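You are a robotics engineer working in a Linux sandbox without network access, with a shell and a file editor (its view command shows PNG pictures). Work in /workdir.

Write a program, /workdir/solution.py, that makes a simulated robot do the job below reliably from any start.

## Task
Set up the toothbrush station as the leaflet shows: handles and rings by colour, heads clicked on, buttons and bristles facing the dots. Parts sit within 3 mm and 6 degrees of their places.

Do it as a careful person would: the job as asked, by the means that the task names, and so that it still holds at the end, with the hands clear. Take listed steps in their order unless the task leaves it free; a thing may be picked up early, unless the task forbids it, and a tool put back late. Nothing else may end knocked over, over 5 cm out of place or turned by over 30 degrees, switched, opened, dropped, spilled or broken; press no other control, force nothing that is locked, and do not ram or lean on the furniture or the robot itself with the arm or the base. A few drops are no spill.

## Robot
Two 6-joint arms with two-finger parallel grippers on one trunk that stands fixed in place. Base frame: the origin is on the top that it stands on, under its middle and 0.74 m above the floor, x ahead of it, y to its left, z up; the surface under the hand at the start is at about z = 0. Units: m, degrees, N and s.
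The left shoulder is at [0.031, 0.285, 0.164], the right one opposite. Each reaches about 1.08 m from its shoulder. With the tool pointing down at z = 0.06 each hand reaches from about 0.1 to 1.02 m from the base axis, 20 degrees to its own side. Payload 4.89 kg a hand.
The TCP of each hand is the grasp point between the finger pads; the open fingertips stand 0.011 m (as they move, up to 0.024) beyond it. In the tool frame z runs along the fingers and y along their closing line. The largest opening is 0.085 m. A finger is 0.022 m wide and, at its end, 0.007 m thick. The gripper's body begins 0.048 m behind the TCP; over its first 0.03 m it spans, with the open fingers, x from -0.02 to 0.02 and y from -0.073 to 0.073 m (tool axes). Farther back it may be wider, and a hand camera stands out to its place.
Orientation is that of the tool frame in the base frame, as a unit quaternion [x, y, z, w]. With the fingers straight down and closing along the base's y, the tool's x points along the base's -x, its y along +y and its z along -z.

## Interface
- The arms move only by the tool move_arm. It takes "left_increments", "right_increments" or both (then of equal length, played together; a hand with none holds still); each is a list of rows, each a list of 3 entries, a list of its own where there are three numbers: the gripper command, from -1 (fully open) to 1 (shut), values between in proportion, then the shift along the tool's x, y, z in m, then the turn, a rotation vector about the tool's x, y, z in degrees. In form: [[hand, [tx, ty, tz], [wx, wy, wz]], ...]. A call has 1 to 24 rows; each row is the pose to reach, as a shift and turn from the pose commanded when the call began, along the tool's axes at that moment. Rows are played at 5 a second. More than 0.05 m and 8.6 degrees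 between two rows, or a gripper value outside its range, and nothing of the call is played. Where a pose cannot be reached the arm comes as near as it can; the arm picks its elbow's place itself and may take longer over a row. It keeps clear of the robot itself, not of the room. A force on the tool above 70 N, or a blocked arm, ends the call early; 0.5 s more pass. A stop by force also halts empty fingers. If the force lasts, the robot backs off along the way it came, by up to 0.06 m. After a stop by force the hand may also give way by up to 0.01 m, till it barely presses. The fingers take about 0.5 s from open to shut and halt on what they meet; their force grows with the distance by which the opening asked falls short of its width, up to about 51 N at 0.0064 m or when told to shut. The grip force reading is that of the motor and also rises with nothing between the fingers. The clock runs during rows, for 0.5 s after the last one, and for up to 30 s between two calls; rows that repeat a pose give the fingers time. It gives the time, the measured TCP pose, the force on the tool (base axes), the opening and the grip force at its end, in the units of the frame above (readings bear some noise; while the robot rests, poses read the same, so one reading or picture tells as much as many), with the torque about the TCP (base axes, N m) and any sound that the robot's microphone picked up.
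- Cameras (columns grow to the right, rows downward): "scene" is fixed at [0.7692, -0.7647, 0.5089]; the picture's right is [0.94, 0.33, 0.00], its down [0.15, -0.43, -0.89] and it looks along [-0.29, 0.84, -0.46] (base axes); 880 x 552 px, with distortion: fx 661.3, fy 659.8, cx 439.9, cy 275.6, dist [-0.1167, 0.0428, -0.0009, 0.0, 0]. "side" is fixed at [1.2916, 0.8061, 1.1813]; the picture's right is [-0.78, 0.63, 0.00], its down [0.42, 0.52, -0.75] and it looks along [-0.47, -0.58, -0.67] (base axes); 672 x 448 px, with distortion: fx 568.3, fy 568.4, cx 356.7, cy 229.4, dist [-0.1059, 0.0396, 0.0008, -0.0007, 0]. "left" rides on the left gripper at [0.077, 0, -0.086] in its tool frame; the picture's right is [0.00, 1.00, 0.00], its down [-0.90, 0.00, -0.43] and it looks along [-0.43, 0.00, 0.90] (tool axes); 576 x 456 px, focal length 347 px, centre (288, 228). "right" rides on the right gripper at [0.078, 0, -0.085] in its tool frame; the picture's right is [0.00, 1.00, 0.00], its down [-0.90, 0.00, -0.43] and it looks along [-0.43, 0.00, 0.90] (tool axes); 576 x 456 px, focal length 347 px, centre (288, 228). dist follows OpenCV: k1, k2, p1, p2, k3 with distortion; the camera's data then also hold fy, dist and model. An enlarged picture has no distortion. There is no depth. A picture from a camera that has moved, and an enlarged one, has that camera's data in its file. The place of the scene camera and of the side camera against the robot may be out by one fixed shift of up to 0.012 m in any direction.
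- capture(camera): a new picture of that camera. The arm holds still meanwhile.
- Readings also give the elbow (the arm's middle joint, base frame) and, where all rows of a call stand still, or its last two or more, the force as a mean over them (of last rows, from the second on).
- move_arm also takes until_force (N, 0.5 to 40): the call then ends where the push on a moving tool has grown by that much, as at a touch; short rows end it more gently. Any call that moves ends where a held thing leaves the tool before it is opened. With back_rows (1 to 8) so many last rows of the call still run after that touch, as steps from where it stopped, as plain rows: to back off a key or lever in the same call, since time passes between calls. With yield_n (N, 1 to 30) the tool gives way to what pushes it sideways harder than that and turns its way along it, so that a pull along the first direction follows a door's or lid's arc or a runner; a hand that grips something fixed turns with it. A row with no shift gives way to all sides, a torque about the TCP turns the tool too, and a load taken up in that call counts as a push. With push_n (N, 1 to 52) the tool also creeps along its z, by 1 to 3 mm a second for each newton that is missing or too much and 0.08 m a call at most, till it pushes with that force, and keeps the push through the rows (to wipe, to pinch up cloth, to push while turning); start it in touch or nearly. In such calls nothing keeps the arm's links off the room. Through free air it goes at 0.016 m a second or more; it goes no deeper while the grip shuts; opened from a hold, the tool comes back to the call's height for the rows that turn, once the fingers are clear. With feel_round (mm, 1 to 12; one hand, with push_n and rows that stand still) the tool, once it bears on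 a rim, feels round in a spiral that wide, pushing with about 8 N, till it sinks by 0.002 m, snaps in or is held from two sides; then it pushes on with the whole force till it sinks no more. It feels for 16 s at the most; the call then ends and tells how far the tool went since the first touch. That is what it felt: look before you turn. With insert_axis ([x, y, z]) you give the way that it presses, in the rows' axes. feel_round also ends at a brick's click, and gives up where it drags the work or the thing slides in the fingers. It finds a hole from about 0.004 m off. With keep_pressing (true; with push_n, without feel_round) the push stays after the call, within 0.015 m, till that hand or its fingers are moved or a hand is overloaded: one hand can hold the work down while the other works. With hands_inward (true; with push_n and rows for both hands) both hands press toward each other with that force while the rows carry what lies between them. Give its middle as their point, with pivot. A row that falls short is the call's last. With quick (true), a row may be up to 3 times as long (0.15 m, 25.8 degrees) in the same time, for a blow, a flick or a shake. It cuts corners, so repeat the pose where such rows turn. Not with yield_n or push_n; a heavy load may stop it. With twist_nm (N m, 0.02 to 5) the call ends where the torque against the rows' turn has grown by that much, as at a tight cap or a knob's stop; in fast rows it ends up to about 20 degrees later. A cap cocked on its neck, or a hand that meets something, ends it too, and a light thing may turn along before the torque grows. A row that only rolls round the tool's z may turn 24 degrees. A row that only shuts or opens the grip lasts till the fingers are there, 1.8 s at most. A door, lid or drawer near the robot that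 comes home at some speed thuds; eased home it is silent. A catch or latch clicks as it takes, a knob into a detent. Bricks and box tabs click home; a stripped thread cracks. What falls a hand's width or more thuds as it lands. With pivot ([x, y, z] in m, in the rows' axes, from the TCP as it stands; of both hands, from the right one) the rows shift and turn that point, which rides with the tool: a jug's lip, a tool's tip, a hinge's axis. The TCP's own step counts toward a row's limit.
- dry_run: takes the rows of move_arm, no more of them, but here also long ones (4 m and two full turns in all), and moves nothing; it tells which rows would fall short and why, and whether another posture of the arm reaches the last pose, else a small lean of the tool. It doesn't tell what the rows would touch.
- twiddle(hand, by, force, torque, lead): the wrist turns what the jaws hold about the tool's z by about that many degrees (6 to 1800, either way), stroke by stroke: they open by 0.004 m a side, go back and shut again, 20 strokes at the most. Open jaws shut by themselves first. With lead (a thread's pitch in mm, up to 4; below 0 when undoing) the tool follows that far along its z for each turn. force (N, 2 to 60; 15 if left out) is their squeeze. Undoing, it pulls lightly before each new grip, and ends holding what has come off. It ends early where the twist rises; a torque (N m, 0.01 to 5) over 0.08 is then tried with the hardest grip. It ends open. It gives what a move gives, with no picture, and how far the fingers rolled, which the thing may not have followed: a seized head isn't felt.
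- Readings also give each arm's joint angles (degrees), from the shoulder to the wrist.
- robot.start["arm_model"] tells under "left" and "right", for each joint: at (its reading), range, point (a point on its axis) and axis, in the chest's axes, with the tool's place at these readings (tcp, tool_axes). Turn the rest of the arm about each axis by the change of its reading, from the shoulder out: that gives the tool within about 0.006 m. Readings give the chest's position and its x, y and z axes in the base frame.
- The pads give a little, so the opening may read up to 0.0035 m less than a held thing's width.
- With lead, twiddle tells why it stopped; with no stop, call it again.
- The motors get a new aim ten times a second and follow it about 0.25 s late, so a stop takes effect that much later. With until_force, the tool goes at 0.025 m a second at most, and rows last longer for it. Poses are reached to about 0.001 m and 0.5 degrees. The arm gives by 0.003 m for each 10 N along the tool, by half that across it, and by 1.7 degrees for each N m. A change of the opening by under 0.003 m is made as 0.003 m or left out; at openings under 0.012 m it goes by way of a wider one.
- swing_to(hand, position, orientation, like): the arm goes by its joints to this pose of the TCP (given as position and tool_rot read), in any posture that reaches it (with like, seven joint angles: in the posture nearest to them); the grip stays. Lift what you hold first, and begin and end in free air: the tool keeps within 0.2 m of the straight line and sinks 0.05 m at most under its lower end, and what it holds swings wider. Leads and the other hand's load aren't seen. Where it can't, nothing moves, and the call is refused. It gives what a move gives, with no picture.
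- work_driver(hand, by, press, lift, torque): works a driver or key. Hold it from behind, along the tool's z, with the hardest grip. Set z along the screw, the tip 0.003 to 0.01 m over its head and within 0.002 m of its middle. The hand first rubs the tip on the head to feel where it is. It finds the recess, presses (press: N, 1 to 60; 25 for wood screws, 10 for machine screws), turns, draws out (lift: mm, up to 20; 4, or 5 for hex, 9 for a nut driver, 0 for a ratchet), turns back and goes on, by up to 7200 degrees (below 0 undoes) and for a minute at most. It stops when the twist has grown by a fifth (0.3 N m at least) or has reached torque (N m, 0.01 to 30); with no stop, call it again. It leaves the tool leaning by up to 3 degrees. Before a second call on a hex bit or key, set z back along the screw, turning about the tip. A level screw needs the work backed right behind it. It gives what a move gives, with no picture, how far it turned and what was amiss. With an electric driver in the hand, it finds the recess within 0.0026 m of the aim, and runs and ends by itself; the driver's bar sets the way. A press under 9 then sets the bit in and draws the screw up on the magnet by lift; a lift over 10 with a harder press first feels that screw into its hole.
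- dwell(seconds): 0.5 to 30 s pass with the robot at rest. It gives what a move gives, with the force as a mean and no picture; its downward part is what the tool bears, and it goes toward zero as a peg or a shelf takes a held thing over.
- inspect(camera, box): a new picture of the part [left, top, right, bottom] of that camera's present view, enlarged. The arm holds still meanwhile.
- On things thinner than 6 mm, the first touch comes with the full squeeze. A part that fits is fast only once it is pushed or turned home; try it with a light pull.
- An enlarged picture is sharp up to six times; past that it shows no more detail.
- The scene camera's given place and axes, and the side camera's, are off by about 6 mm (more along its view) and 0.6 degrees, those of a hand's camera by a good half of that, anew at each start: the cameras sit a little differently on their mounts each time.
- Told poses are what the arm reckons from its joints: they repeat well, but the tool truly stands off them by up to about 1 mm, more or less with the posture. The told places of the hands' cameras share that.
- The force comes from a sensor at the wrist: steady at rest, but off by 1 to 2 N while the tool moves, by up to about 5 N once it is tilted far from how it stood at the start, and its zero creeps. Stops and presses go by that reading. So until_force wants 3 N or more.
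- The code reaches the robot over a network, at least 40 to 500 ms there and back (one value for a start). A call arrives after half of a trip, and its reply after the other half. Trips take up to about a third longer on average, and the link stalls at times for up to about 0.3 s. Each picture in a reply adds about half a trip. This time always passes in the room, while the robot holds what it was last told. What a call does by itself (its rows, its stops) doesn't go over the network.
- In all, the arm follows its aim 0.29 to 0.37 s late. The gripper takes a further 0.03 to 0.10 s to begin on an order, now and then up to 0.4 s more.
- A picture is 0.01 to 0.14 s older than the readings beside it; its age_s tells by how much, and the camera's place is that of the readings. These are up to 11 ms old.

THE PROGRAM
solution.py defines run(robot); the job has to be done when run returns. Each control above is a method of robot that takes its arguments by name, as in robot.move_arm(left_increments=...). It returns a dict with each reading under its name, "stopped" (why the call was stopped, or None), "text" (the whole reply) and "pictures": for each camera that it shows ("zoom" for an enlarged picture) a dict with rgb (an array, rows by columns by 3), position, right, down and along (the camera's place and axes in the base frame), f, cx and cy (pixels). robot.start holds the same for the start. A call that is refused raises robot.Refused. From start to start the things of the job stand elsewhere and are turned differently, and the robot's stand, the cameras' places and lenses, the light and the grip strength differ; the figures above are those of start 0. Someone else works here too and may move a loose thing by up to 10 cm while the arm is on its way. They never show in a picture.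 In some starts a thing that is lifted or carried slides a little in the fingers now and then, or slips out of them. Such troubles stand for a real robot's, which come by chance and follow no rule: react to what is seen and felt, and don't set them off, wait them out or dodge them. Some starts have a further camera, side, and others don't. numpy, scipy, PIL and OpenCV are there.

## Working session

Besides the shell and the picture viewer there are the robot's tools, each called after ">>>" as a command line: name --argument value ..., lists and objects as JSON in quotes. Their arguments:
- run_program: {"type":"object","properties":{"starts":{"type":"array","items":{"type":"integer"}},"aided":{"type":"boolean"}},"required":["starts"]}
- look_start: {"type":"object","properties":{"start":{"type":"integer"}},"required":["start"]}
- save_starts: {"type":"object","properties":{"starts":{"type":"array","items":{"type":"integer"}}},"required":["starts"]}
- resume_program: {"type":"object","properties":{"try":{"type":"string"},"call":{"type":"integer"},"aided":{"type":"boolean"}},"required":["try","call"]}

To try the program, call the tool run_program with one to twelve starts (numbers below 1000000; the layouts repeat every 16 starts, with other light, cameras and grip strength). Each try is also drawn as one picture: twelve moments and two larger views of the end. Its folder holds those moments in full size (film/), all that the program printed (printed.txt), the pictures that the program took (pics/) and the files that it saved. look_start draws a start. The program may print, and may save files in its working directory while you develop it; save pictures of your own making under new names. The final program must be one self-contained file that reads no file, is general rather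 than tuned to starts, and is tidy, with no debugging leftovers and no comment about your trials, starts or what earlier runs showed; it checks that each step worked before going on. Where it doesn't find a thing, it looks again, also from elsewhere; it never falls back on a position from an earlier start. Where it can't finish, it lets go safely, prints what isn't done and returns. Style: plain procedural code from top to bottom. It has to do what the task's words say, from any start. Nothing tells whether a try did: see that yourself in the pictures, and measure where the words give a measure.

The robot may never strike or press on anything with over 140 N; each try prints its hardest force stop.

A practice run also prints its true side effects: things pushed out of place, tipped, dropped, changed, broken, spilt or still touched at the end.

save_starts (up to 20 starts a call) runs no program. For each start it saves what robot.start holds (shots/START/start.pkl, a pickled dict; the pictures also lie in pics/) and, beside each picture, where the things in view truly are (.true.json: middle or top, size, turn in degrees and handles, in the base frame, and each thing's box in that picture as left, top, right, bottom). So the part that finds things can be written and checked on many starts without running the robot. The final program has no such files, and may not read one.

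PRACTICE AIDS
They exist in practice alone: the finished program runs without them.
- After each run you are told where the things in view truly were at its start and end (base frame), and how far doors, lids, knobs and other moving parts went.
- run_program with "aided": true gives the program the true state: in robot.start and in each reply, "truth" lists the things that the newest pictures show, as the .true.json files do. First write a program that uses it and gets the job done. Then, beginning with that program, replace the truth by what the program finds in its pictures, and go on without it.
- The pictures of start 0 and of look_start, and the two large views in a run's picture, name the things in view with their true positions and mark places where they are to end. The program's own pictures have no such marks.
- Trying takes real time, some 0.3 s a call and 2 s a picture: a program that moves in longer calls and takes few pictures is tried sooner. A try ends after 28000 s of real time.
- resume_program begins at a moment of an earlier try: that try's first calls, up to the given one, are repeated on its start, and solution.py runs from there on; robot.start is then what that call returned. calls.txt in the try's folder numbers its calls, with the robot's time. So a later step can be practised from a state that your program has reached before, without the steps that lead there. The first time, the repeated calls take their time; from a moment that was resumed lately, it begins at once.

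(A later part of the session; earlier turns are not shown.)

View /workdir/m1.png

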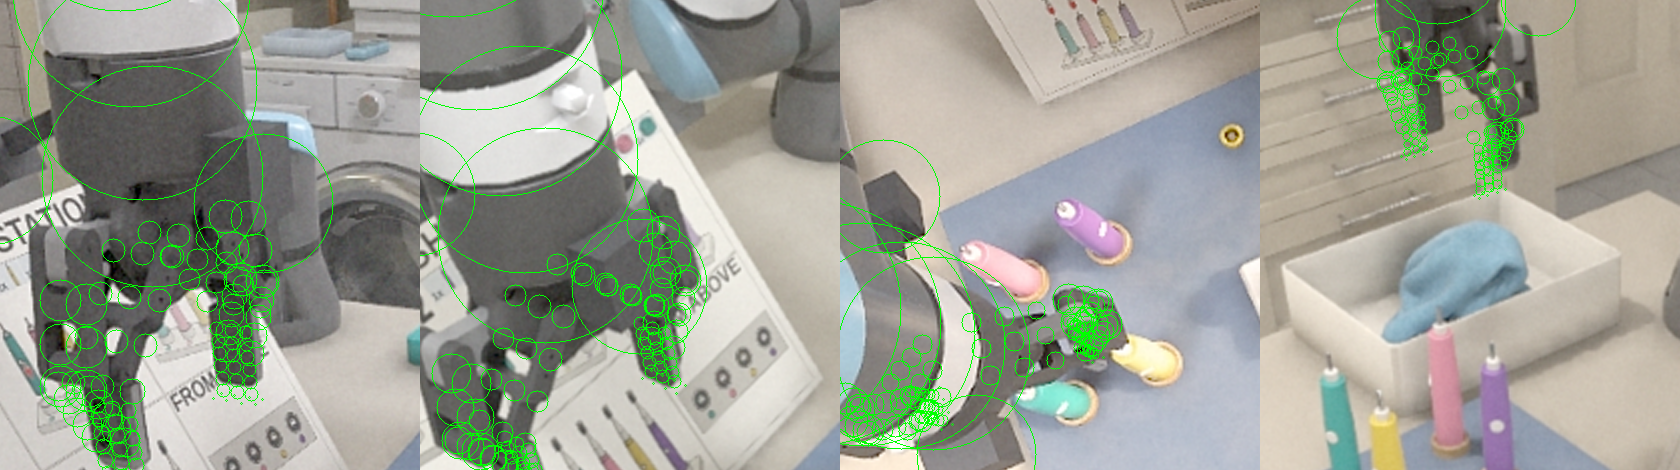

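```bash
cd /workdir && mkdir -p src && cat > src/a_head.py <<'E'
"""Set up the toothbrush station: handles into the stand, rings on, heads clicked on.

The right hand does the work and finds everything with its own camera. Poses are 4 x 4
matrices in the base frame. A part's own frame has its origin in the middle of its foot,
z along its axis and x toward its button or bristles. A step whose check fails raises
RuntimeError; the hand then lets go safely, looks over the board again and starts it anew.
"""
from itertools import product

import cv2
import numpy as np
from numpy.linalg import inv, norm
from scipy.optimize import least_squares, linear_sum_assignment
from scipy.spatial import ConvexHull, cKDTree
from scipy.spatial.transform import Rotation

# The kit, in metres.
BOARD_Z = 0.008
PEG_Z = 0.014
DECK_Z = 0.024
RIM_Z = 0.042
BOARD_HALF = np.array([0.165, 0.34])
SOCKET_PITCH = 0.06
DOT_AHEAD = 0.0313
HEIGHT = {"handle": 0.151, "ring": 0.008, "head": 0.077}
RADIUS = {"handle": 0.013, "ring": 0.0095, "head": 0.0075}
SEAT_HEIGHT = {"handle": 0.0, "ring": 0.125, "head": 0.133}
HOLDER = {"handle": "cup", "ring": "peg", "head": "pin"}

# Hue, its tolerance and the least saturation of each colour.
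COLOURS = {"teal": (172, 26, 0.25), "pink": (338, 22, 0.18),
           "yellow": (53, 16, 0.36), "purple": (275, 28, 0.22)}

# How each part is handled: the fingertips' height on it, the width gripped there, the opening
# on the way, and the side of the stand (degrees from its front) from which the camera watches.
TIPS_AT = {"handle": 0.0835, "ring": 0.0015, "head": 0.0535}
WIDTH = {"handle": 0.025, "ring": 0.0187, "head": 0.011}
OPENING = {"handle": 0.042, "ring": 0.034, "head": 0.03}
WATCH_FROM = {"handle": -90, "ring": -90, "head": 0}

# The robot.
FULL_OPENING = 0.085
PAD_HALF = 0.011
CRUISE_Z = 0.28

cell = {}


def require(condition, trouble):
    if not condition:
        raise RuntimeError(trouble)


# ---------------------------------------------------------------- geometry

def frame(shift=(0, 0, 0), turn=(0, 0, 0)):
    pose = np.eye(4)
    pose[:3, :3] = Rotation.from_rotvec(turn, degrees=True).as_matrix()
    pose[:3, 3] = shift
    return pose


def upright(place, yaw=0.0):
    return frame(place, (0, 0, yaw))


def downward(place, yaw=0.0):
    return upright(place, yaw) @ frame(turn=(0, 180, 0))


def from_axes(place, x, z):
    """The pose with this z axis whose x axis comes nearest to the given one."""
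    y = unit(np.cross(z, x))
    pose = np.eye(4)
    pose[:3] = np.column_stack([np.cross(y, z), y, z, place])
    return pose


def shifted(pose, shift):
    moved = pose.copy()
    moved[:3, 3] += shift
    return moved


def lifted(pose, rise):
    return shifted(pose, (0, 0, rise))


def raised(pose, z):
    return lifted(pose, z - pose[2, 3])


def spun(pose, angle):
    return pose @ frame(turn=(0, 0, angle))


def transform(pose, points):
    return np.asarray(points, float) @ pose[:3, :3].T + pose[:3, 3]


def turn_of(pose):
    return Rotation.from_matrix(pose[:3, :3]).as_rotvec(degrees=True)


def bearing_of(vector):
    return np.degrees(np.arctan2(vector[1], vector[0]))


def yaw_of(pose):
    return bearing_of(pose[:3, 0])


def tilt_of(pose):
    return np.degrees(np.arccos(np.clip(pose[2, 2], -1, 1)))


def heading(angle):
    return np.array([np.cos(np.radians(angle)), np.sin(np.radians(angle)), 0.0])


def unit(vector):
    return vector / norm(vector)


def wrap(angle):
    return (angle + 180) % 360 - 180


def ramp(value, zero, one):
    return np.clip((value - zero) / (one - zero), 0, 1)


def lattice(xs, ys, z=0.0):
    """A grid of points at one height, with rows along y and columns along x."""
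    return np.dstack([*np.meshgrid(xs, ys), np.full((len(ys), len(xs)), z)])


# ---------------------------------------------------------------- shapes

def lathe(*profile):
    """Points on a solid of revolution, from (radius, height) pairs in mm."""
    a = np.linspace(0, 2 * np.pi, 48, endpoint=False)
    return np.vstack([np.c_[r * np.cos(a), r * np.sin(a), np.full(48, z)] for r, z in profile]) / 1000


def block(xs, ys, zs, rounding=0.0):
    """Points on a box given by its spans in mm, with rounded edges."""
    corners = np.array(list(product(xs, ys, zs)), float)
    corners -= rounding * np.sign(corners - corners.mean(0))
    ball = lathe(*[(np.cos(a), np.sin(a)) for a in np.linspace(-np.pi / 2, np.pi / 2, 7)])[::4] * 1000
    return np.unique((corners[:, None] + rounding * ball).reshape(-1, 3), axis=0) / 1000


def skin(pieces, spacing):
    """Points spread over the faces of convex pieces."""
    random, points = np.random.default_rng(0), list(pieces)
    for piece in pieces:
        faces = piece[ConvexHull(piece).simplices]
        areas = norm(np.cross(faces[:, 1] - faces[:, 0], faces[:, 2] - faces[:, 0]), axis=1) / 2
        chosen = random.choice(len(faces), int(1.5 * areas.sum() / spacing ** 2), p=areas / areas.sum())
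        points.append(np.einsum("nk,nkd->nd", random.dirichlet((1, 1, 1), len(chosen)), faces[chosen]))
    return np.vstack(points)


BODY = lathe((12, 0), (13, 1), (13, 80), (10.5, 123.6), (9.1, 125))
COLLAR = lathe((5.5, 125), (5.5, 131.8), (4.3, 133))
COLLAR_TOP = COLLAR[48:]
SHAFT = lathe((2, 133), (2, 150), (1, 151))
BUTTON = transform(frame((0, 0, 0.075), (0, 90, 0)), lathe((5.5, 12.5), (5.5, 14.2)))
RING = lathe((9, 0), (9.5, 0.5), (9.5, 7.5), (9, 8))
RING_ON = RING + (0, 0, SEAT_HEIGHT["ring"])
FOOT = lathe((7.5, 0), (7.5, 20), (3.3, 42))
NECK = lathe((3.3, 42), (3.3, 55))
PLATE = block((-2.75, 2.75), (-5.75, 5.75), (55, 77), 2.2)
BRISTLES = block((2, 11.5), (-4.5, 4.5), (57, 75))
BRUSH = lathe((13, 54), (13, 78))
SOCKETS = np.array([(0, (index - 1.5) * SOCKET_PITCH, 0) for index in range(4)])
DOTS = SOCKETS + (DOT_AHEAD, 0, 0)

# Each thing is a union of convex pieces. "ringed" is a handle with its ring on.
PIECES = {"handle": [BODY, COLLAR, SHAFT], "ringed": [BODY, RING_ON, SHAFT], "ring": [RING],
          "head": [FOOT, NECK, PLATE, BRISTLES],
          "stand": [block((-37, 43), (-125, 125), (-16, 0))]
          + [lathe((18, 0), (18, 18)) + place for place in SOCKETS]
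          + [lathe((7.5, 0), (7.5, 0.1)) + place for place in DOTS],
          "cup": [lathe((18.5, 0), (18.5, 12))], "peg": [lathe((8, 0), (8, 6)), lathe((4, 6), (4, 12))],
          "pin": [lathe((1.5, 0), (1.5, 10))]}
SKIN = {kind: skin(pieces, 0.002) for kind, pieces in PIECES.items()}

# Room left round the board for what stands there: the leaflet behind it, lower things at its ends.
KEEP_OUT = skin([np.vstack([block((-400, -178), (-340, 340), (-8, -7)), block((-400, -330), (-340, 340), (271, 272))]),
                 block((-300, -50), (-500, -352), (-8, 82)), block((-300, -50), (400, 500), (-8, 32))], 0.008)


def solids_of(thing):
    return [transform(thing["pose"], piece) for piece in PIECES[thing["kind"]]]


def middle_of(thing):
    return transform(thing["pose"], PIECES[thing["kind"]][0].mean(0))


def is_lying(pose):
    return tilt_of(pose) > 40


def on_board(points, beyond=0.0):
    local = transform(inv(cell["board"]), points)
    return np.all(np.abs(local[..., :2]) < BOARD_HALF + beyond, -1)


def forget(thing):
    cell["things"] = [other for other in cell["things"] if other is not thing]


E
cat > src/b_arm.py <<'E'
# ---------------------------------------------------------------- the arm and the room it needs

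def arm_at(place, direction):
    """For a tool at this place and direction: the shoulder's swing, the wrist's middle and its second axis."""
    wrist = place - 0.242 * direction
    outward = wrist - cell["shoulder"]
    swing = bearing_of(outward) - np.degrees(np.arcsin(0.127 / max(norm(outward[:2]), 0.2)))
    return swing, wrist, unit(np.cross(direction, heading(swing + 90)))


def roll_of(pose):
    """The angle of the wrist's last joint."""
    ahead = arm_at(pose[:3, 3], pose[:3, 2])[2]
    return bearing_of(-ahead @ pose[:3, :3])


def rolled(place, direction, roll):
    return spun(from_axes(place, -arm_at(place, direction)[2], direction), -roll)


def arm_joints(pose):
    """The wrist's middle, its two other joints and the elbow, or None where the arm can't take the pose."""
    swing, wrist, ahead = arm_at(pose[:3, 3], pose[:3, 2])
    second = wrist - 0.1 * ahead
    first = second - 0.127 * heading(swing + 90)
    outward = first - cell["shoulder"]
    reach = norm(outward)
    if swing < cell["least_swing"] or abs(roll_of(pose)) > 174 or tilt_of(pose) < 115 or not 0.22 < reach < 0.79:
        return None
    rise = np.arcsin(outward[2] / reach) + np.arccos((0.425 ** 2 + reach ** 2 - 0.392 ** 2) / (0.85 * reach))
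    return wrist, second, first, cell["shoulder"] + 0.425 * (np.cos(rise) * heading(swing) + (0, 0, np.sin(rise)))


def tip_of(opening):
    """How far the fingertips stand beyond the TCP."""
    return np.sqrt(0.0575 ** 2 - (opening / 2 - 0.0055) ** 2) - 0.033


def beads(start, end, count, radius, xs=(0,)):
    return [(x + dx, y, z, radius) for x, y, z in np.linspace(start, end, count) for dx in xs]


def hand_balls(opening):
    """Balls (x, y, z, radius) that fill the gripper, its camera and the wrist's last link, in the tool frame."""
    half, tip = 500 * opening, 1000 * tip_of(opening)
    finger = np.array(beads((0, half, tip), (0, half + 7, tip), 3, 0, (-11, -6, 0, 6, 11))
                      + beads((0, half + 3.5, tip - 3.5), (0, half + 3.5, tip - 34), 7, 3.8, (-7.5, 0, 7.5))
                      + beads((0, half + 8, tip - 22), (0, half + 25, tip - 51), 5, 6, (-7, 7))
                      + beads((0, half + 25, tip - 51), (0, 60, -80), 4, 9, (-6, 6))
                      + beads((0, half + 8, tip - 45), (0, 13, -77), 4, 5, (-14, 0, 14)))
    body = beads((0, 0, -108), (0, 0, -240), 5, 44) + [(80, 0, -96, 28), (-50, 0, -105, 28)]
    return np.vstack([finger, finger * (1, -1, 1, 1), body]) / 1000


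def obstacles(part=None):
    """All that is known to be in the way, but for this part and what the hand holds."""
    points = [transform(thing["pose"], SKIN[thing["kind"]]) for thing in cell["things"]
              if thing is not part and thing is not cell["load"]]
    return cKDTree(np.vstack(points + [transform(cell["board"], KEEP_OUT)]), balanced_tree=False)


def is_free(tree, pose, balls, margin):
    """Whether the arm can take the pose with so much room round itself and these balls of the tool frame."""
    joints = arm_joints(pose)
    if joints is None:
        return False
    arm = np.array(beads(*joints[:2], 3, 0.052) + beads(*joints[1:3], 3, 0.052) + beads(*joints[2:], 7, 0.048))
    places, radii = np.vstack([transform(pose, balls[:, :3]), arm[:, :3]]), np.r_[balls[:, 3], arm[:, 3]]
    if np.any(places[:, 2] - radii < BOARD_Z * on_board(places, 0.003) + np.where(radii > 0.02, 0.01, 0.0005)):
        return False
    return all(np.all(tree.query(places[group], distance_upper_bound=radii[group].max() + margin)[0]
                      >= radii[group] + margin) for group in (radii < 0.02, radii >= 0.02))


# ---------------------------------------------------------------- moving

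def tool_pose(hand="right"):
    pose = np.eye(4)
    pose[:3, :3] = Rotation.from_quat(cell["reply"][hand + "_tool_rot"]).as_matrix()
    pose[:3, 3] = cell["reply"][hand + "_position"]
    return pose


def width():
    return cell["reply"]["right_width"]


def play(poses, **options):
    """One call of move_arm through the given poses; False if it was stopped or fell short."""
    grip = float(np.clip(1 - 2 * cell["opening"] / FULL_OPENING, -1, 1))
    steps = [inv(cell["aim"]) @ pose for pose in poses]
    rows = [[grip, step[:3, 3].tolist(), turn_of(step).tolist()] for step in steps]
    reply = cell["reply"] = cell["robot"].move_arm(right_increments=rows, **options)
    arrived = not reply["stopped"] and "out of reach" not in reply["text"]
    cell["aim"] = poses[-1] if arrived else tool_pose()
    cell["snapped"] = cell["snapped"] or "snap" in reply["text"]
    part = cell["load"]
    if part:
        part["pose"] = tool_pose() @ cell["held"]
        if width() < 0.3 * RADIUS[part["kind"]]:
            cell["load"] = None
            forget(part)
            raise RuntimeError("it slipped out of the fingers")
    return arrived


def between(start, goal, share):
    """The pose so far along the straight way, with the wrist's last joint kept within its range."""
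    place, direction = ((1 - share) * start[:3, column] + share * goal[:3, column] for column in (3, 2))
    return rolled(place, unit(direction), (1 - share) * roll_of(start) + share * roll_of(goal))


def path(start, goals, step):
    poses = []
    for goal in goals:
        marks = [between(start, goal, share) for share in np.linspace(0, 1, 9)]
        turning = 8 * max(norm(turn_of(inv(a) @ b)) for a, b in zip(marks, marks[1:]))
        count = int(max(norm(goal[:3, 3] - start[:3, 3]) / step, turning / 7.5) + 0.99)
        poses += [between(start, goal, k / count) for k in range(1, count + 1)]
        start = goal
    return poses


def move(*goals, step=0.04, **options):
    """Go through the goals along straight lines; False if the arm was stopped on the way."""
    poses = path(cell["aim"], goals, step) + [goals[-1]]
    for first in range(0, len(poses), 24):
        if not play(poses[first:first + 24], **options):
            return False
    if abs(cell["reply"]["right_contact_force"][2]) < 3:
        error = inv(cell["aim"]) @ tool_pose()
        cell["aim"] = cell["aim"] @ frame(0.3 * error[:3, 3], 0.3 * turn_of(error))
    return True


def travel(goal):
    """Go up, across and down to the goal; what is held goes no higher than it has to."""
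    start, part, tree = cell["aim"], cell["load"], obstacles()
    balls = hand_balls(max(width(), cell["opening"]))
    lowest, detours = max(start[2, 3], goal[2, 3]), [(0, 0)]
    if part:
        points = transform(cell["held"], SKIN[part["kind"]][::7])
        balls = np.vstack([balls, np.c_[points, np.full(len(points), 0.003)]])
        detours += [(x, y) for x, y in product((-0.1, -0.05, 0, 0.05, 0.1), repeat=2) if x or y]
    else:
        lowest = max(lowest, CRUISE_Z)
    routes = sorted(product(np.arange(0, 0.3, 0.02), detours), key=lambda route: 2 * route[0] + norm(route[1]))
    for rise, detour in routes:
        ends = raised(start, lowest + rise), raised(goal, lowest + rise)
        via = shifted(between(*ends, 0.5), (*detour, 0))
        if part and not on_board(via[:3, 3], -0.05) and any(detour):
            continue
        if all(is_free(tree, pose, balls, 0.012) for pose in path(ends[0], [via, ends[1]], 0.015)[2:]):
            require(move(ends[0], via, ends[1], goal, step=0.02 if part else 0.04), "the arm was stopped on its way")
            return
    raise RuntimeError("there is no free way for the arm")


def settle(goal, within=0.0004):
    """Nudge the tool until it truly stands over the goal."""
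    for _ in range(4):
        error = (goal[:3, 3] - tool_pose()[:3, 3]) * (1, 1, 0)
        if norm(error) < within:
            break
        play([shifted(cell["aim"], 0.7 * error)] * 2)


def set_opening(opening):
    cell["opening"] = opening
    play([cell["aim"]] * 2)


def park_left_hand():
    """Take the idle hand up and out to its own side."""
    start = tool_pose("left")
    way = np.array([0.42, 0.5, 0.42]) - start[:3, 3]
    rows = [[-1.0, ((way * (share, share, min(1, 3 * share))) @ start[:3, :3]).tolist(), [0, 0, 0]]
            for share in np.linspace(0, 1, 25)[1:]]
    cell["reply"] = cell["robot"].move_arm(left_increments=rows)


E
cat > src/c_pictures.py <<'E'
# ---------------------------------------------------------------- pictures

def camera_pose(picture):
    return from_axes(picture["position"], picture["right"], unit(np.array(picture["along"], float)))


def make_view(picture):
    tool = camera_pose(picture) @ inv(cell["told_mount"])
    return {"tool": tool, "camera": tool @ cell["mount"], "f": picture["f"], "rgb": picture["rgb"],
            "centre": np.array([picture["cx"], picture["cy"]]) - 0.5, "gain": cell["gain"],
            "opening": width(), "maps": {}}


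def project(view, points):
    local = (np.asarray(points, float) - view["camera"][:3, 3]) @ view["camera"][:3, :3]
    return view["centre"] + view["f"] * local[..., :2] / np.maximum(local[..., 2:], 0.005)


def backproject(view, pixels, z):
    flat = (np.asarray(pixels, float) - view["centre"]) / view["f"]
    rays = np.concatenate([flat, np.ones(flat.shape[:-1] + (1,))], -1) @ view["camera"][:3, :3].T
    eye = view["camera"][:3, 3]
    return eye + rays * (z - eye[2]) / np.minimum(rays[..., 2:], -0.05)


def pixel_size(view, place):
    return norm(place - view["camera"][:3, 3]) / view["f"]


def view_from(tool):
    """The lens and pose of the whole picture for a tool pose."""
    picture = cell["robot"].start["pictures"]["right"]
    return {"camera": tool @ cell["mount"], "f": picture["f"], "centre": np.array([picture["cx"], picture["cy"]]),
            "size": np.array(picture["rgb"].shape[1::-1], float)}


def look(points=None, margin=0.012):
    """A picture of the hand's camera, enlarged on the given points if there are any."""
    if points is not None:
        whole = view_from(tool_pose())
        pixels, pad = project(whole, points), margin / pixel_size(whole, np.mean(points, 0))
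        low, high = pixels.min(0) - pad, pixels.max(0) + pad
        share = max(np.max((high - low) / whole["size"]), 1 / 6)
        if share < 0.9:
            corner = np.clip((low + high - share * whole["size"]) / 2, 0, (1 - share) * whole["size"])
            box = [int(value) for value in (*corner, *(corner + share * whole["size"]))]
            return make_view(cell["robot"].inspect(camera="right", box=box)["pictures"]["zoom"])
    return make_view(cell["robot"].capture(camera="right")["pictures"]["right"])


def stand_off(place, bearing, slant, height=CRUISE_Z):
    """Put the camera where it sees the place from about this bearing, slant degrees off the vertical."""
    offset = cell["mount"][:3, 3]
    rise = height - offset[2] - place[2]
    tree, balls = obstacles(), hand_balls(max(width(), cell["opening"]))
    turns = (0, 15, -15, 30, -30, 50, -50)
    options = product(turns + (75, -75, 110, -110), (1, 0.5), (0, 10, 20, 30), turns)
    for aside, share, lean, turn in sorted(options, key=lambda o: 2 * abs(o[0]) - 80 * o[1] + o[2] + abs(o[3]) / 2):
        eye = place + rise * (np.tan(np.radians(share * slant)) * heading(bearing + aside) + (0, 0, 1))
        pose = frame(eye, (-lean, 0, 0)) @ downward((0, 0, 0), bearing + aside + 180 + turn) @ frame(-offset)
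        view = view_from(pose)
        u, v = project(view, place) / view["size"]
        if 0.17 < u < 0.83 and 0.12 < v < 0.6 and is_free(tree, pose, balls, 0.02):
            return travel(pose)
    raise RuntimeError("the camera can't be brought there")


def sample(image, pixels, outside=0.0):
    pixels = np.asarray(pixels, np.float32)
    values = cv2.remap(image, pixels.reshape(len(pixels), -1, 2), None, cv2.INTER_LINEAR, borderValue=(outside,) * 3)
    return values.reshape(pixels.shape[:-1] + image.shape[2:])


def image_of(view):
    if "image" not in view["maps"]:
        view["maps"]["image"] = cv2.GaussianBlur(view["rgb"].astype(np.float32), (0, 0), 0.8) * view["gain"] / 255
    return view["maps"]["image"]


def blueness_of(view):
    """How blue each pixel is, as a share of how blue the board is in this picture."""
    image = image_of(view)
    blueness = (image[..., 2] - image[..., 0]) / (image[..., 2] + image[..., 0] + 0.02)
    board = lattice(*[np.arange(-half, half, 0.008) for half in BOARD_HALF])
    values = sample(blueness, project(view, transform(cell["board"], board)))
    values = values[values > 0.4 * cell["blue"]]
    return blueness / (np.percentile(values, 35) if len(values) > 10 else cell["blue"])


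def colour_map(view, colour):
    """How much each pixel looks like the colour, from 0 to 1."""
    if colour not in view["maps"]:
        hue, saturation, value = cv2.split(cv2.cvtColor(image_of(view), cv2.COLOR_RGB2HSV))
        if colour == "white":
            tinted = np.where(np.abs(wrap(hue - 220)) < 30, 0, ramp(saturation, 0.22, 0.36))
            likeness = ramp(blueness_of(view), 0.75, 0.25) * (1 - tinted) * ramp(value, 0.12, 0.22)
        elif colour == "blue":
            likeness = ramp(np.abs(wrap(hue - 220)), 25, 15) * ramp(blueness_of(view), 0.4, 0.7)
        else:
            middle, spread, least = COLOURS[colour]
            likeness = (ramp(np.abs(wrap(hue - middle)), spread + 5, spread - 5)
                        * ramp(saturation, least - 0.06, least + 0.06) * ramp(value, 0.04, 0.08))
        view["maps"][colour] = likeness.astype(np.float32)
    return view["maps"][colour]


def paint(view, solids, grow=0):
    """The pixels that convex solids, given by points in the base frame, cover."""
    mask = np.zeros(view["rgb"].shape[:2], np.uint8)
    for solid in solids:
        hull = cv2.convexHull(np.clip(project(view, solid), -5000, 5000).astype(np.float32))
        cv2.fillConvexPoly(mask, np.round(hull * 16).astype(np.int32), 1, shift=4)
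    return cv2.dilate(mask, np.ones((2 * grow + 1,) * 2, np.uint8)) if grow else mask


def fingers(view):
    half, tip = 500 * view["opening"], 1000 * tip_of(view["opening"]) + 1
    pieces = [block((-12, 12), (half - 0.5, half + 9), (tip - 40, tip)),
              block((-15, 15), (half + 6, half + 30), (-50, tip - 20))]
    return [transform(view["tool"], piece * (1, side, 1)) for piece in pieces for side in (1, -1)]


def blind(view, part):
    """The pixels that can tell nothing about a part: something hides it there, or has its colour."""
    eye, white, solids = view["camera"][:3, 3], part["colour"] == "white", []
    low = solids_of(part)[0][:, 2].min() < RIM_Z - 0.003
    for thing in cell["things"]:
        if thing is part or thing["kind"] == "pin":
            continue
        if thing["kind"] in ("stand", "cup", "peg") and not white:
            solids += solids_of(thing)[thing["kind"] == "stand":] * int(low and thing["kind"] != "peg")
        elif white or thing["colour"] == part["colour"] or norm(middle_of(thing) - eye) < norm(middle_of(part) - eye):
            solids += solids_of(thing)
    mask = paint(view, solids, 2) | paint(view, fingers(view))
    if white:
        board = block(*[(-half, half) for half in 1000 * BOARD_HALF - 4], (0, 0))
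        mask |= 1 - paint(view, [transform(cell["board"], board)])
    return mask


# ---------------------------------------------------------------- fitting shapes to pictures

def layers_of(view, kind, colour, pose):
    """What shows of a part, colour by colour: its pieces, their likeness and the pixels to leave out."""
    def covered(*pieces):
        return paint(view, [transform(pose, piece) for piece in pieces], 1)

    likeness = colour_map(view, colour)
    if kind == "button":
        return [([BUTTON], pale_map(view, colour, pose), 1 - covered(BODY, BUTTON))]
    if kind == "handle":
        return [([BODY], likeness, covered(COLLAR, SHAFT)), ([COLLAR], 1 - likeness, covered(SHAFT) | (1 - covered(BODY)))]
    if kind == "ringed":
        return [([BODY, RING_ON], likeness, covered(SHAFT)), ([COLLAR_TOP], 1 - likeness, covered(SHAFT))]
    if kind == "head" and is_lying(pose):
        return [([FOOT, NECK], likeness, covered(BRUSH))]
    return [(PIECES[kind], likeness, 0)]


def pale_map(view, colour, pose):
    """How pale each pixel is against the body of the handle at this pose."""
    saturation = cv2.cvtColor(image_of(view), cv2.COLOR_RGB2HSV)[..., 1]
    body = (paint(view, [transform(pose, BODY)]) > 0) & (colour_map(view, colour) > 0.5)
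    usual = np.median(saturation[body]) if body.any() else 0.5
    return ramp(saturation, 0.7 * usual, 0.35 * usual).astype(np.float32)


def outline(view, pieces, pose, hidden):
    """Points along the silhouette of a shape, in its own frame, and their outward normals."""
    points, normals = [], []
    for piece in pieces:
        pixels = project(view, transform(pose, piece))
        first = cv2.convexHull(pixels.astype(np.float32), returnPoints=False).ravel()
        second = np.roll(first, -1)
        sides = pixels[second] - pixels[first]
        lengths = norm(sides, axis=1) + 1e-9
        ends = np.cumsum(lengths)
        along = np.arange(0, ends[-1], max(2.0, ends[-1] / 250))
        k = np.searchsorted(ends, along)
        share = 1 - (ends[k] - along) / lengths[k]
        points.append(piece[first[k]] + share[:, None] * (piece[second[k]] - piece[first[k]]))
        normals.append(sides[k, ::-1] * (1, -1) / lengths[k, None])
    points, normals = np.vstack(points), np.vstack(normals)
    pixels = project(view, transform(pose, points))
    own = paint(view, [transform(pose, piece) for piece in pieces])
    free = (sample(own, pixels + 2.5 * normals, 1) == 0) & (sample(hidden, pixels, 1) == 0)
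    return points[free], normals[free]


def find_edges(view, likeness, pixels, normals, reach):
    """For each outline point, how far along its normal the picture's edge lies, and how clear it is."""
    steps = np.arange(-reach - 6, reach + 7)
    lines = pixels[:, None] + steps[:, None] * normals[:, None]
    total = np.cumsum(sample(likeness, lines), 1)
    k = np.arange(6, len(steps) - 6)
    drop = (total[:, k - 1] - total[:, k - 5] - total[:, k + 4] + total[:, k]) / 4
    drop *= sample(np.ones_like(likeness), lines[:, k + 4]) > 0.99
    best = np.argmax(drop * (1 - 0.4 * (steps[k] / reach) ** 2), 1)
    rows = np.arange(len(pixels))
    colours = sample(image_of(view), lines)
    change = np.pad(norm(colours[:, 2:] - colours[:, :-2], axis=2), ((0, 0), (1, 1)))
    near = k[best][:, None] + np.arange(-2, 3)
    peak = near[rows, np.argmax(change[rows[:, None], near], 1)]
    before, at, after = (change[rows, peak + i] for i in (-1, 0, 1))
    fine = np.clip(0.5 * (after - before) / np.maximum(2 * at - before - after, 1e-6), -0.5, 0.5)
    return steps[peak] + fine, drop[rows, best]


def fit(views, part, pose, slack, reach=0.004, pivot=0.0, kind=None):
    """Refine a part's pose on its edges, searching so far from its outline.

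    slack is how far it may shift (mm) and turn (degrees) in its own frame, about the point at
    height pivot on its axis. Returns the pose and the share of the outline that lies on an edge.
    """
    slack, x, centre = np.asarray(slack, float), np.zeros(6), np.array([0, 0, pivot])
    masks = [blind(view, part) for view in views]

    def placed(values):
        return pose @ frame(centre + values[:3] * slack[:3] / 1000, values[3:] * slack[3:]) @ frame(-centre)

    def misses(values):
        at = placed(values)
        return np.concatenate([np.sum((project(view, transform(at, points)) - edges) * normals, 1) / grain
                               for view, points, normals, edges, grain in matches])

    for span in (reach, reach, reach / 2, 0.0015, 0.001, 0.001):
        now, matches, count = placed(x), [], 0
        for view, mask in zip(views, masks):
            scale = pixel_size(view, middle_of(dict(part, pose=now)))
            for pieces, likeness, hidden in layers_of(view, kind or part["kind"], part["colour"], now):
                points, normals = outline(view, pieces, now, mask | hidden)
                if len(points) > 0:
                    pixels = project(view, transform(now, points))
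                    offsets, clarity = find_edges(view, likeness, pixels, normals, max(3, int(span / scale)))
                    edges, good = pixels + offsets[:, None] * normals, clarity > 0.25
                    count += len(points)
                    matches.append((view, points[good], normals[good], edges[good], max(0.5, 0.00012 / scale)))
        if sum(len(match[1]) for match in matches) < 12:
            return pose, 0.0
        for _ in range(5):
            miss = misses(x)
            slopes = np.column_stack([(misses(x + 1e-3 * e) - miss) / 1e-3 if free else 0 * miss
                                      for e, free in zip(np.eye(6), slack)])
            weights = 0.1 / (1 + (miss / max(1.0, 1.5 * np.median(np.abs(miss)))) ** 2 / 2) ** 2
            x -= np.linalg.solve(slopes.T @ (weights[:, None] * slopes) + np.eye(6), slopes.T @ (weights * miss) + x)
    return placed(x), float(np.sum(np.abs(misses(x)) < 2.5) / count)


def overlap(views, masks, part, pose):
    """How well a part at this pose fills the patches of its colour and no more, up to 1."""
    pieces = PIECES[part["kind"]][:4 if part["kind"] == "head" else 1]
    solids = [transform(pose, piece) for piece in pieces]
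    scores, shares = [], []
    for view, mask in zip(views, masks):
        low, high = (extreme(project(view, np.vstack(solids)), 0) for extreme in (np.min, np.max))
        band = max(2, int(0.003 / pixel_size(view, solids[0].mean(0))))
        if np.any(high < 0) or np.any(low > mask.shape[::-1]):
            continue
        box = tuple(slice(max(0, int(low[k]) - band), int(high[k]) + band + 2) for k in (1, 0))
        inside, seen, likeness = paint(view, solids)[box], 1 - mask[box], colour_map(view, part["colour"])[box]
        if not np.any(inside & seen):
            continue
        around = cv2.dilate(inside, np.ones((2 * band + 1,) * 2, np.uint8)) - inside
        area = sum(cv2.contourArea(cv2.convexHull(project(view, solid).astype(np.float32))) for solid in solids)
        shares.append(min(1.0, np.sum(inside & seen) / area))
        scores.append(cv2.mean(likeness, inside & seen)[0] - cv2.mean(likeness, around & seen)[0])
    return float(np.average(scores, weights=shares) * ramp(max(shares), 0.15, 0.5)) if scores else 0.0


E
cat > src/d_stand.py <<'E'
# ---------------------------------------------------------------- the stand, the board and the camera's mount

def chroma_of(patch):
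    tint = patch / (patch.sum(2, keepdims=True) + 0.05)
    return tint, norm(tint - tint.mean(2, keepdims=True), axis=2).astype(np.float32)


def dot_contrast(chroma, spacing):
    """How much more colourful a dot-sized disc is than the band round it, on a map seen from above."""
    cells = np.arange(-0.011, 0.0111, spacing)
    radius = norm(lattice(cells, cells), axis=2)
    disc, rim = radius < 0.0055, (radius > 0.008) & (radius < 0.0105)
    return cv2.filter2D(chroma, -1, disc / disc.sum() - rim / rim.sum())


def read_dot(view, place, reach):
    """The pixel and colour of the dot within reach of the place, or None."""
    grid = lattice(*[np.arange(-72, 73) * 0.00025] * 2)
    radius = norm(grid, axis=2)
    for search in (reach, 0.002):
        patch = sample(image_of(view), project(view, place + grid), np.nan)
        if np.isnan(patch[radius < 0.009]).any():
            return None
        tint, chroma = chroma_of(np.nan_to_num(patch))
        best = np.unravel_index(np.argmax(np.where(radius <= search, dot_contrast(chroma, 0.00025), -1)), radius.shape)
        place = place + grid[best]
    disc, rim, gap = radius < 0.0055, (radius > 0.008) & (radius < 0.0105), (radius > 0.0078) & (radius < 0.0085)
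    inner, outer = np.median(tint[disc], 0), np.median(tint[rim], 0)
    if norm(inner - outer) < 0.012:
        return None
    share = ramp((tint - outer) @ (inner - outer) / norm(inner - outer) ** 2, 0.3, 0.7) * (radius < 0.0085)
    if share[disc].mean() < 0.85 or share[gap].mean() > 0.25:
        return None
    middle = place - grid[best] + np.sum(grid * share[..., None], (0, 1)) / share.sum()
    return project(view, middle), inner / outer


def stand_from_dots(views, stand, reach):
    """The stand's pose from the dots near where they are expected, or None if under two show."""
    found = [(index, backproject(view, dot[0], DECK_Z)) for view in views
             for index, place in enumerate(transform(stand, DOTS)) if (dot := read_dot(view, place, reach))]
    if len({index for index, _ in found}) < 2:
        return None

    def misses(x):
        places = transform(upright((x[0], x[1], DECK_Z), x[2]), DOTS)
        return np.concatenate([places[index] - seen for index, seen in found])

    best = least_squares(misses, [*stand[:2, 3], yaw_of(stand)], loss="soft_l1", f_scale=0.0003, x_scale=[1, 1, 500])
    return upright((*best.x[:2], DECK_Z), best.x[2]) if np.median(np.abs(best.fun)) < 0.002 else None


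def spot_stand(view):
    """The stand shows as four coloured dots in a row along the edge of a bright slab; None if it doesn't."""
    grid = lattice(np.arange(0.25, 0.85, 0.001), np.arange(-0.55, 0.45, 0.001), DECK_Z)
    top = sample(image_of(view), project(view, grid))
    brightness = cv2.blur(top.min(2), (15, 15))
    dots = dot_contrast(chroma_of(top)[1], 0.001) * cv2.erode(top.max(2), np.ones((19, 19), np.uint8))
    peaks = np.argwhere((dots == cv2.dilate(dots, np.ones((15, 15), np.uint8))) & (dots > 0.004))
    peaks = sorted(peaks, key=lambda peak: -dots[tuple(peak)])[:25]
    guesses = [upright(grid[tuple(peak)], yaw) @ frame(-dot) for peak, dot, yaw in product(peaks, DOTS[::3], range(0, 360, 2))]
    if not guesses:
        return None
    probes = np.vstack([DOTS, SOCKETS + (-0.026, 0.015, 0), SOCKETS + (0.088, 0.015, 0)])
    cells = (np.array([transform(guess, probes) for guess in guesses]) - grid[0, 0])[..., :2] * 1000
    light = sample(brightness, cells[:, 4:])
    scores = np.sort(sample(cv2.dilate(dots, np.ones((3, 3), np.uint8)), cells[:, :4]), 1) @ (1, 3, 0.2, 0.2)
    best = np.argmax(scores * (np.median(light[:, :4], 1) > 1.2 * np.median(light[:, 4:], 1)))
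    return stand_from_dots([view], guesses[best], 0.006)


def set_stand(pose):
    """Note the stand's pose; if it has moved, what is fitted on it has gone along."""
    stand = cell["stand"]
    if norm(transform(pose, DOTS) - transform(stand["pose"], DOTS), axis=1).max() > 0.002:
        for thing in cell["things"]:
            if "seat" in thing:
                thing["pose"] = pose @ inv(stand["pose"]) @ thing["pose"]
    stand["pose"] = pose


def find_stand():
    for x, y, yaw in ((0.47, -0.08, 0), (0.5, -0.2, 20), (0.5, 0.06, -20), (0.53, -0.12, 90), (0.55, -0.05, 160)):
        require(move(raised(cell["aim"], 0.35), downward((x, y, 0.35), yaw)), "the arm was stopped on its way")
        pose = spot_stand(look())
        if pose is not None:
            return set_stand(pose)
    raise RuntimeError("the stand can't be found")


def find_board(views):
    """Slide a rectangle of the board's size to where it covers the most blue."""
    spacing, stand = 0.002, cell["stand"]["pose"]
    grid = lattice(np.arange(-0.35, 0.3, spacing), np.arange(-0.5, 0.5, spacing), BOARD_Z - DECK_Z)
    pixels = [project(view, transform(stand, grid)) for view in views]
    votes = sum(sample(colour_map(view, "blue") - 0.5, at) * (1 - sample(paint(view, fingers(view)), at))
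                for view, at in zip(views, pixels))
    cover = cv2.blur(np.clip(votes, -0.5, 0.5), tuple(int(cells) for cells in 2 * BOARD_HALF / spacing),
                     borderType=cv2.BORDER_CONSTANT)
    cell["board"] = stand @ frame(grid[np.unravel_index(np.argmax(cover), cover.shape)])


def calibrate(turned):
    """Find the camera's true mount, its white balance and the dots' colours from views round the stand."""
    find_stand()
    stand = cell["stand"]["pose"]
    cell["board"] = stand @ frame((-0.03, 0, BOARD_Z - DECK_Z))
    views, sightings = [], []
    for turn, slant, height in ((-90, 12, 0.28), (-45, 22, 0.25), (0, 8, 0.22), (0, 20, 0.32),
                                (45, 12, 0.25), (90, 22, 0.28), (170, 18, 0.25)):
        stand_off(stand[:3, 3], yaw_of(stand) + 180 + turn + turned, slant, height)
        view = look(transform(stand, DOTS), 0.03)
        views.append(view)
        seen = stand_from_dots([view], stand, 0.016)
        if seen is not None:
            sightings += [(view, index, *dot) for index, place in enumerate(transform(seen, DOTS))
                          if (dot := read_dot(view, place, 0.004))]
    tints = [[tint for _, i, _, tint in sightings if i == index] for index in range(4)]
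    require(len(sightings) >= 12 and all(tints), "the dots on the stand can't be made out")

    def mount(x):
        return cell["told_mount"] @ frame(x[:3] / 1000, x[3:6] / 10)

    def pose(x):
        return upright((x[6] / 1000, x[7] / 1000, DECK_Z), x[8] / 5)

    def misses(x):
        places = transform(pose(x), DOTS)
        return np.concatenate([(project(dict(view, camera=view["tool"] @ mount(x)), places[index]) - pixel)
                               * 350 / view["f"] for view, index, pixel, _ in sightings] + [x[:6] * 0.02])

    start = np.r_[np.zeros(6), stand[:2, 3] * 1000, yaw_of(stand) * 5]
    best = least_squares(misses, least_squares(misses, start).x, loss="soft_l1", f_scale=0.2)
    require(np.percentile(np.abs(best.fun), 85) < 0.6, "the views of the stand don't agree")
    cell["mount"], cell["stand"]["pose"] = mount(best.x), pose(best.x)

    def colours_at(xs, z):
        points = transform(pose(best.x), lattice(xs, (-0.115, -0.06, 0, 0.06, 0.115), z).reshape(-1, 3))
        values = np.vstack([sample(image_of(view), project(dict(view, camera=view["tool"] @ cell["mount"]), points))
                            / view["gain"] for view in views])
        return values[(values.max(1) < 0.97) & (values.min(1) > 0.02)]

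    whites = colours_at((-0.028, 0.024), 0)
    whites = whites[whites.min(1) > 0.35]
    if len(whites) > 3:
        cell["gain"] = np.clip(np.median(whites.mean(1, keepdims=True) / whites, 0), 0.85, 1.15).astype(np.float32)
    red, _, blue = (colours_at((-0.06, 0.065), BOARD_Z - DECK_Z) * cell["gain"]).T
    if len(red) > 3:
        cell["blue"] = max(0.08, np.median((blue - red) / (blue + red + 0.02)))

    hues = cv2.cvtColor(np.float32([[np.mean(tint, 0) for tint in tints]]), cv2.COLOR_RGB2HSV)[0, :, 0]
    order = linear_sum_assignment([[abs(wrap(hue - c[0])) for c in COLOURS.values()] for hue in hues])[1]
    cell["colours"] = [list(COLOURS)[k] for k in order]


E
```

```text
(no output)
```

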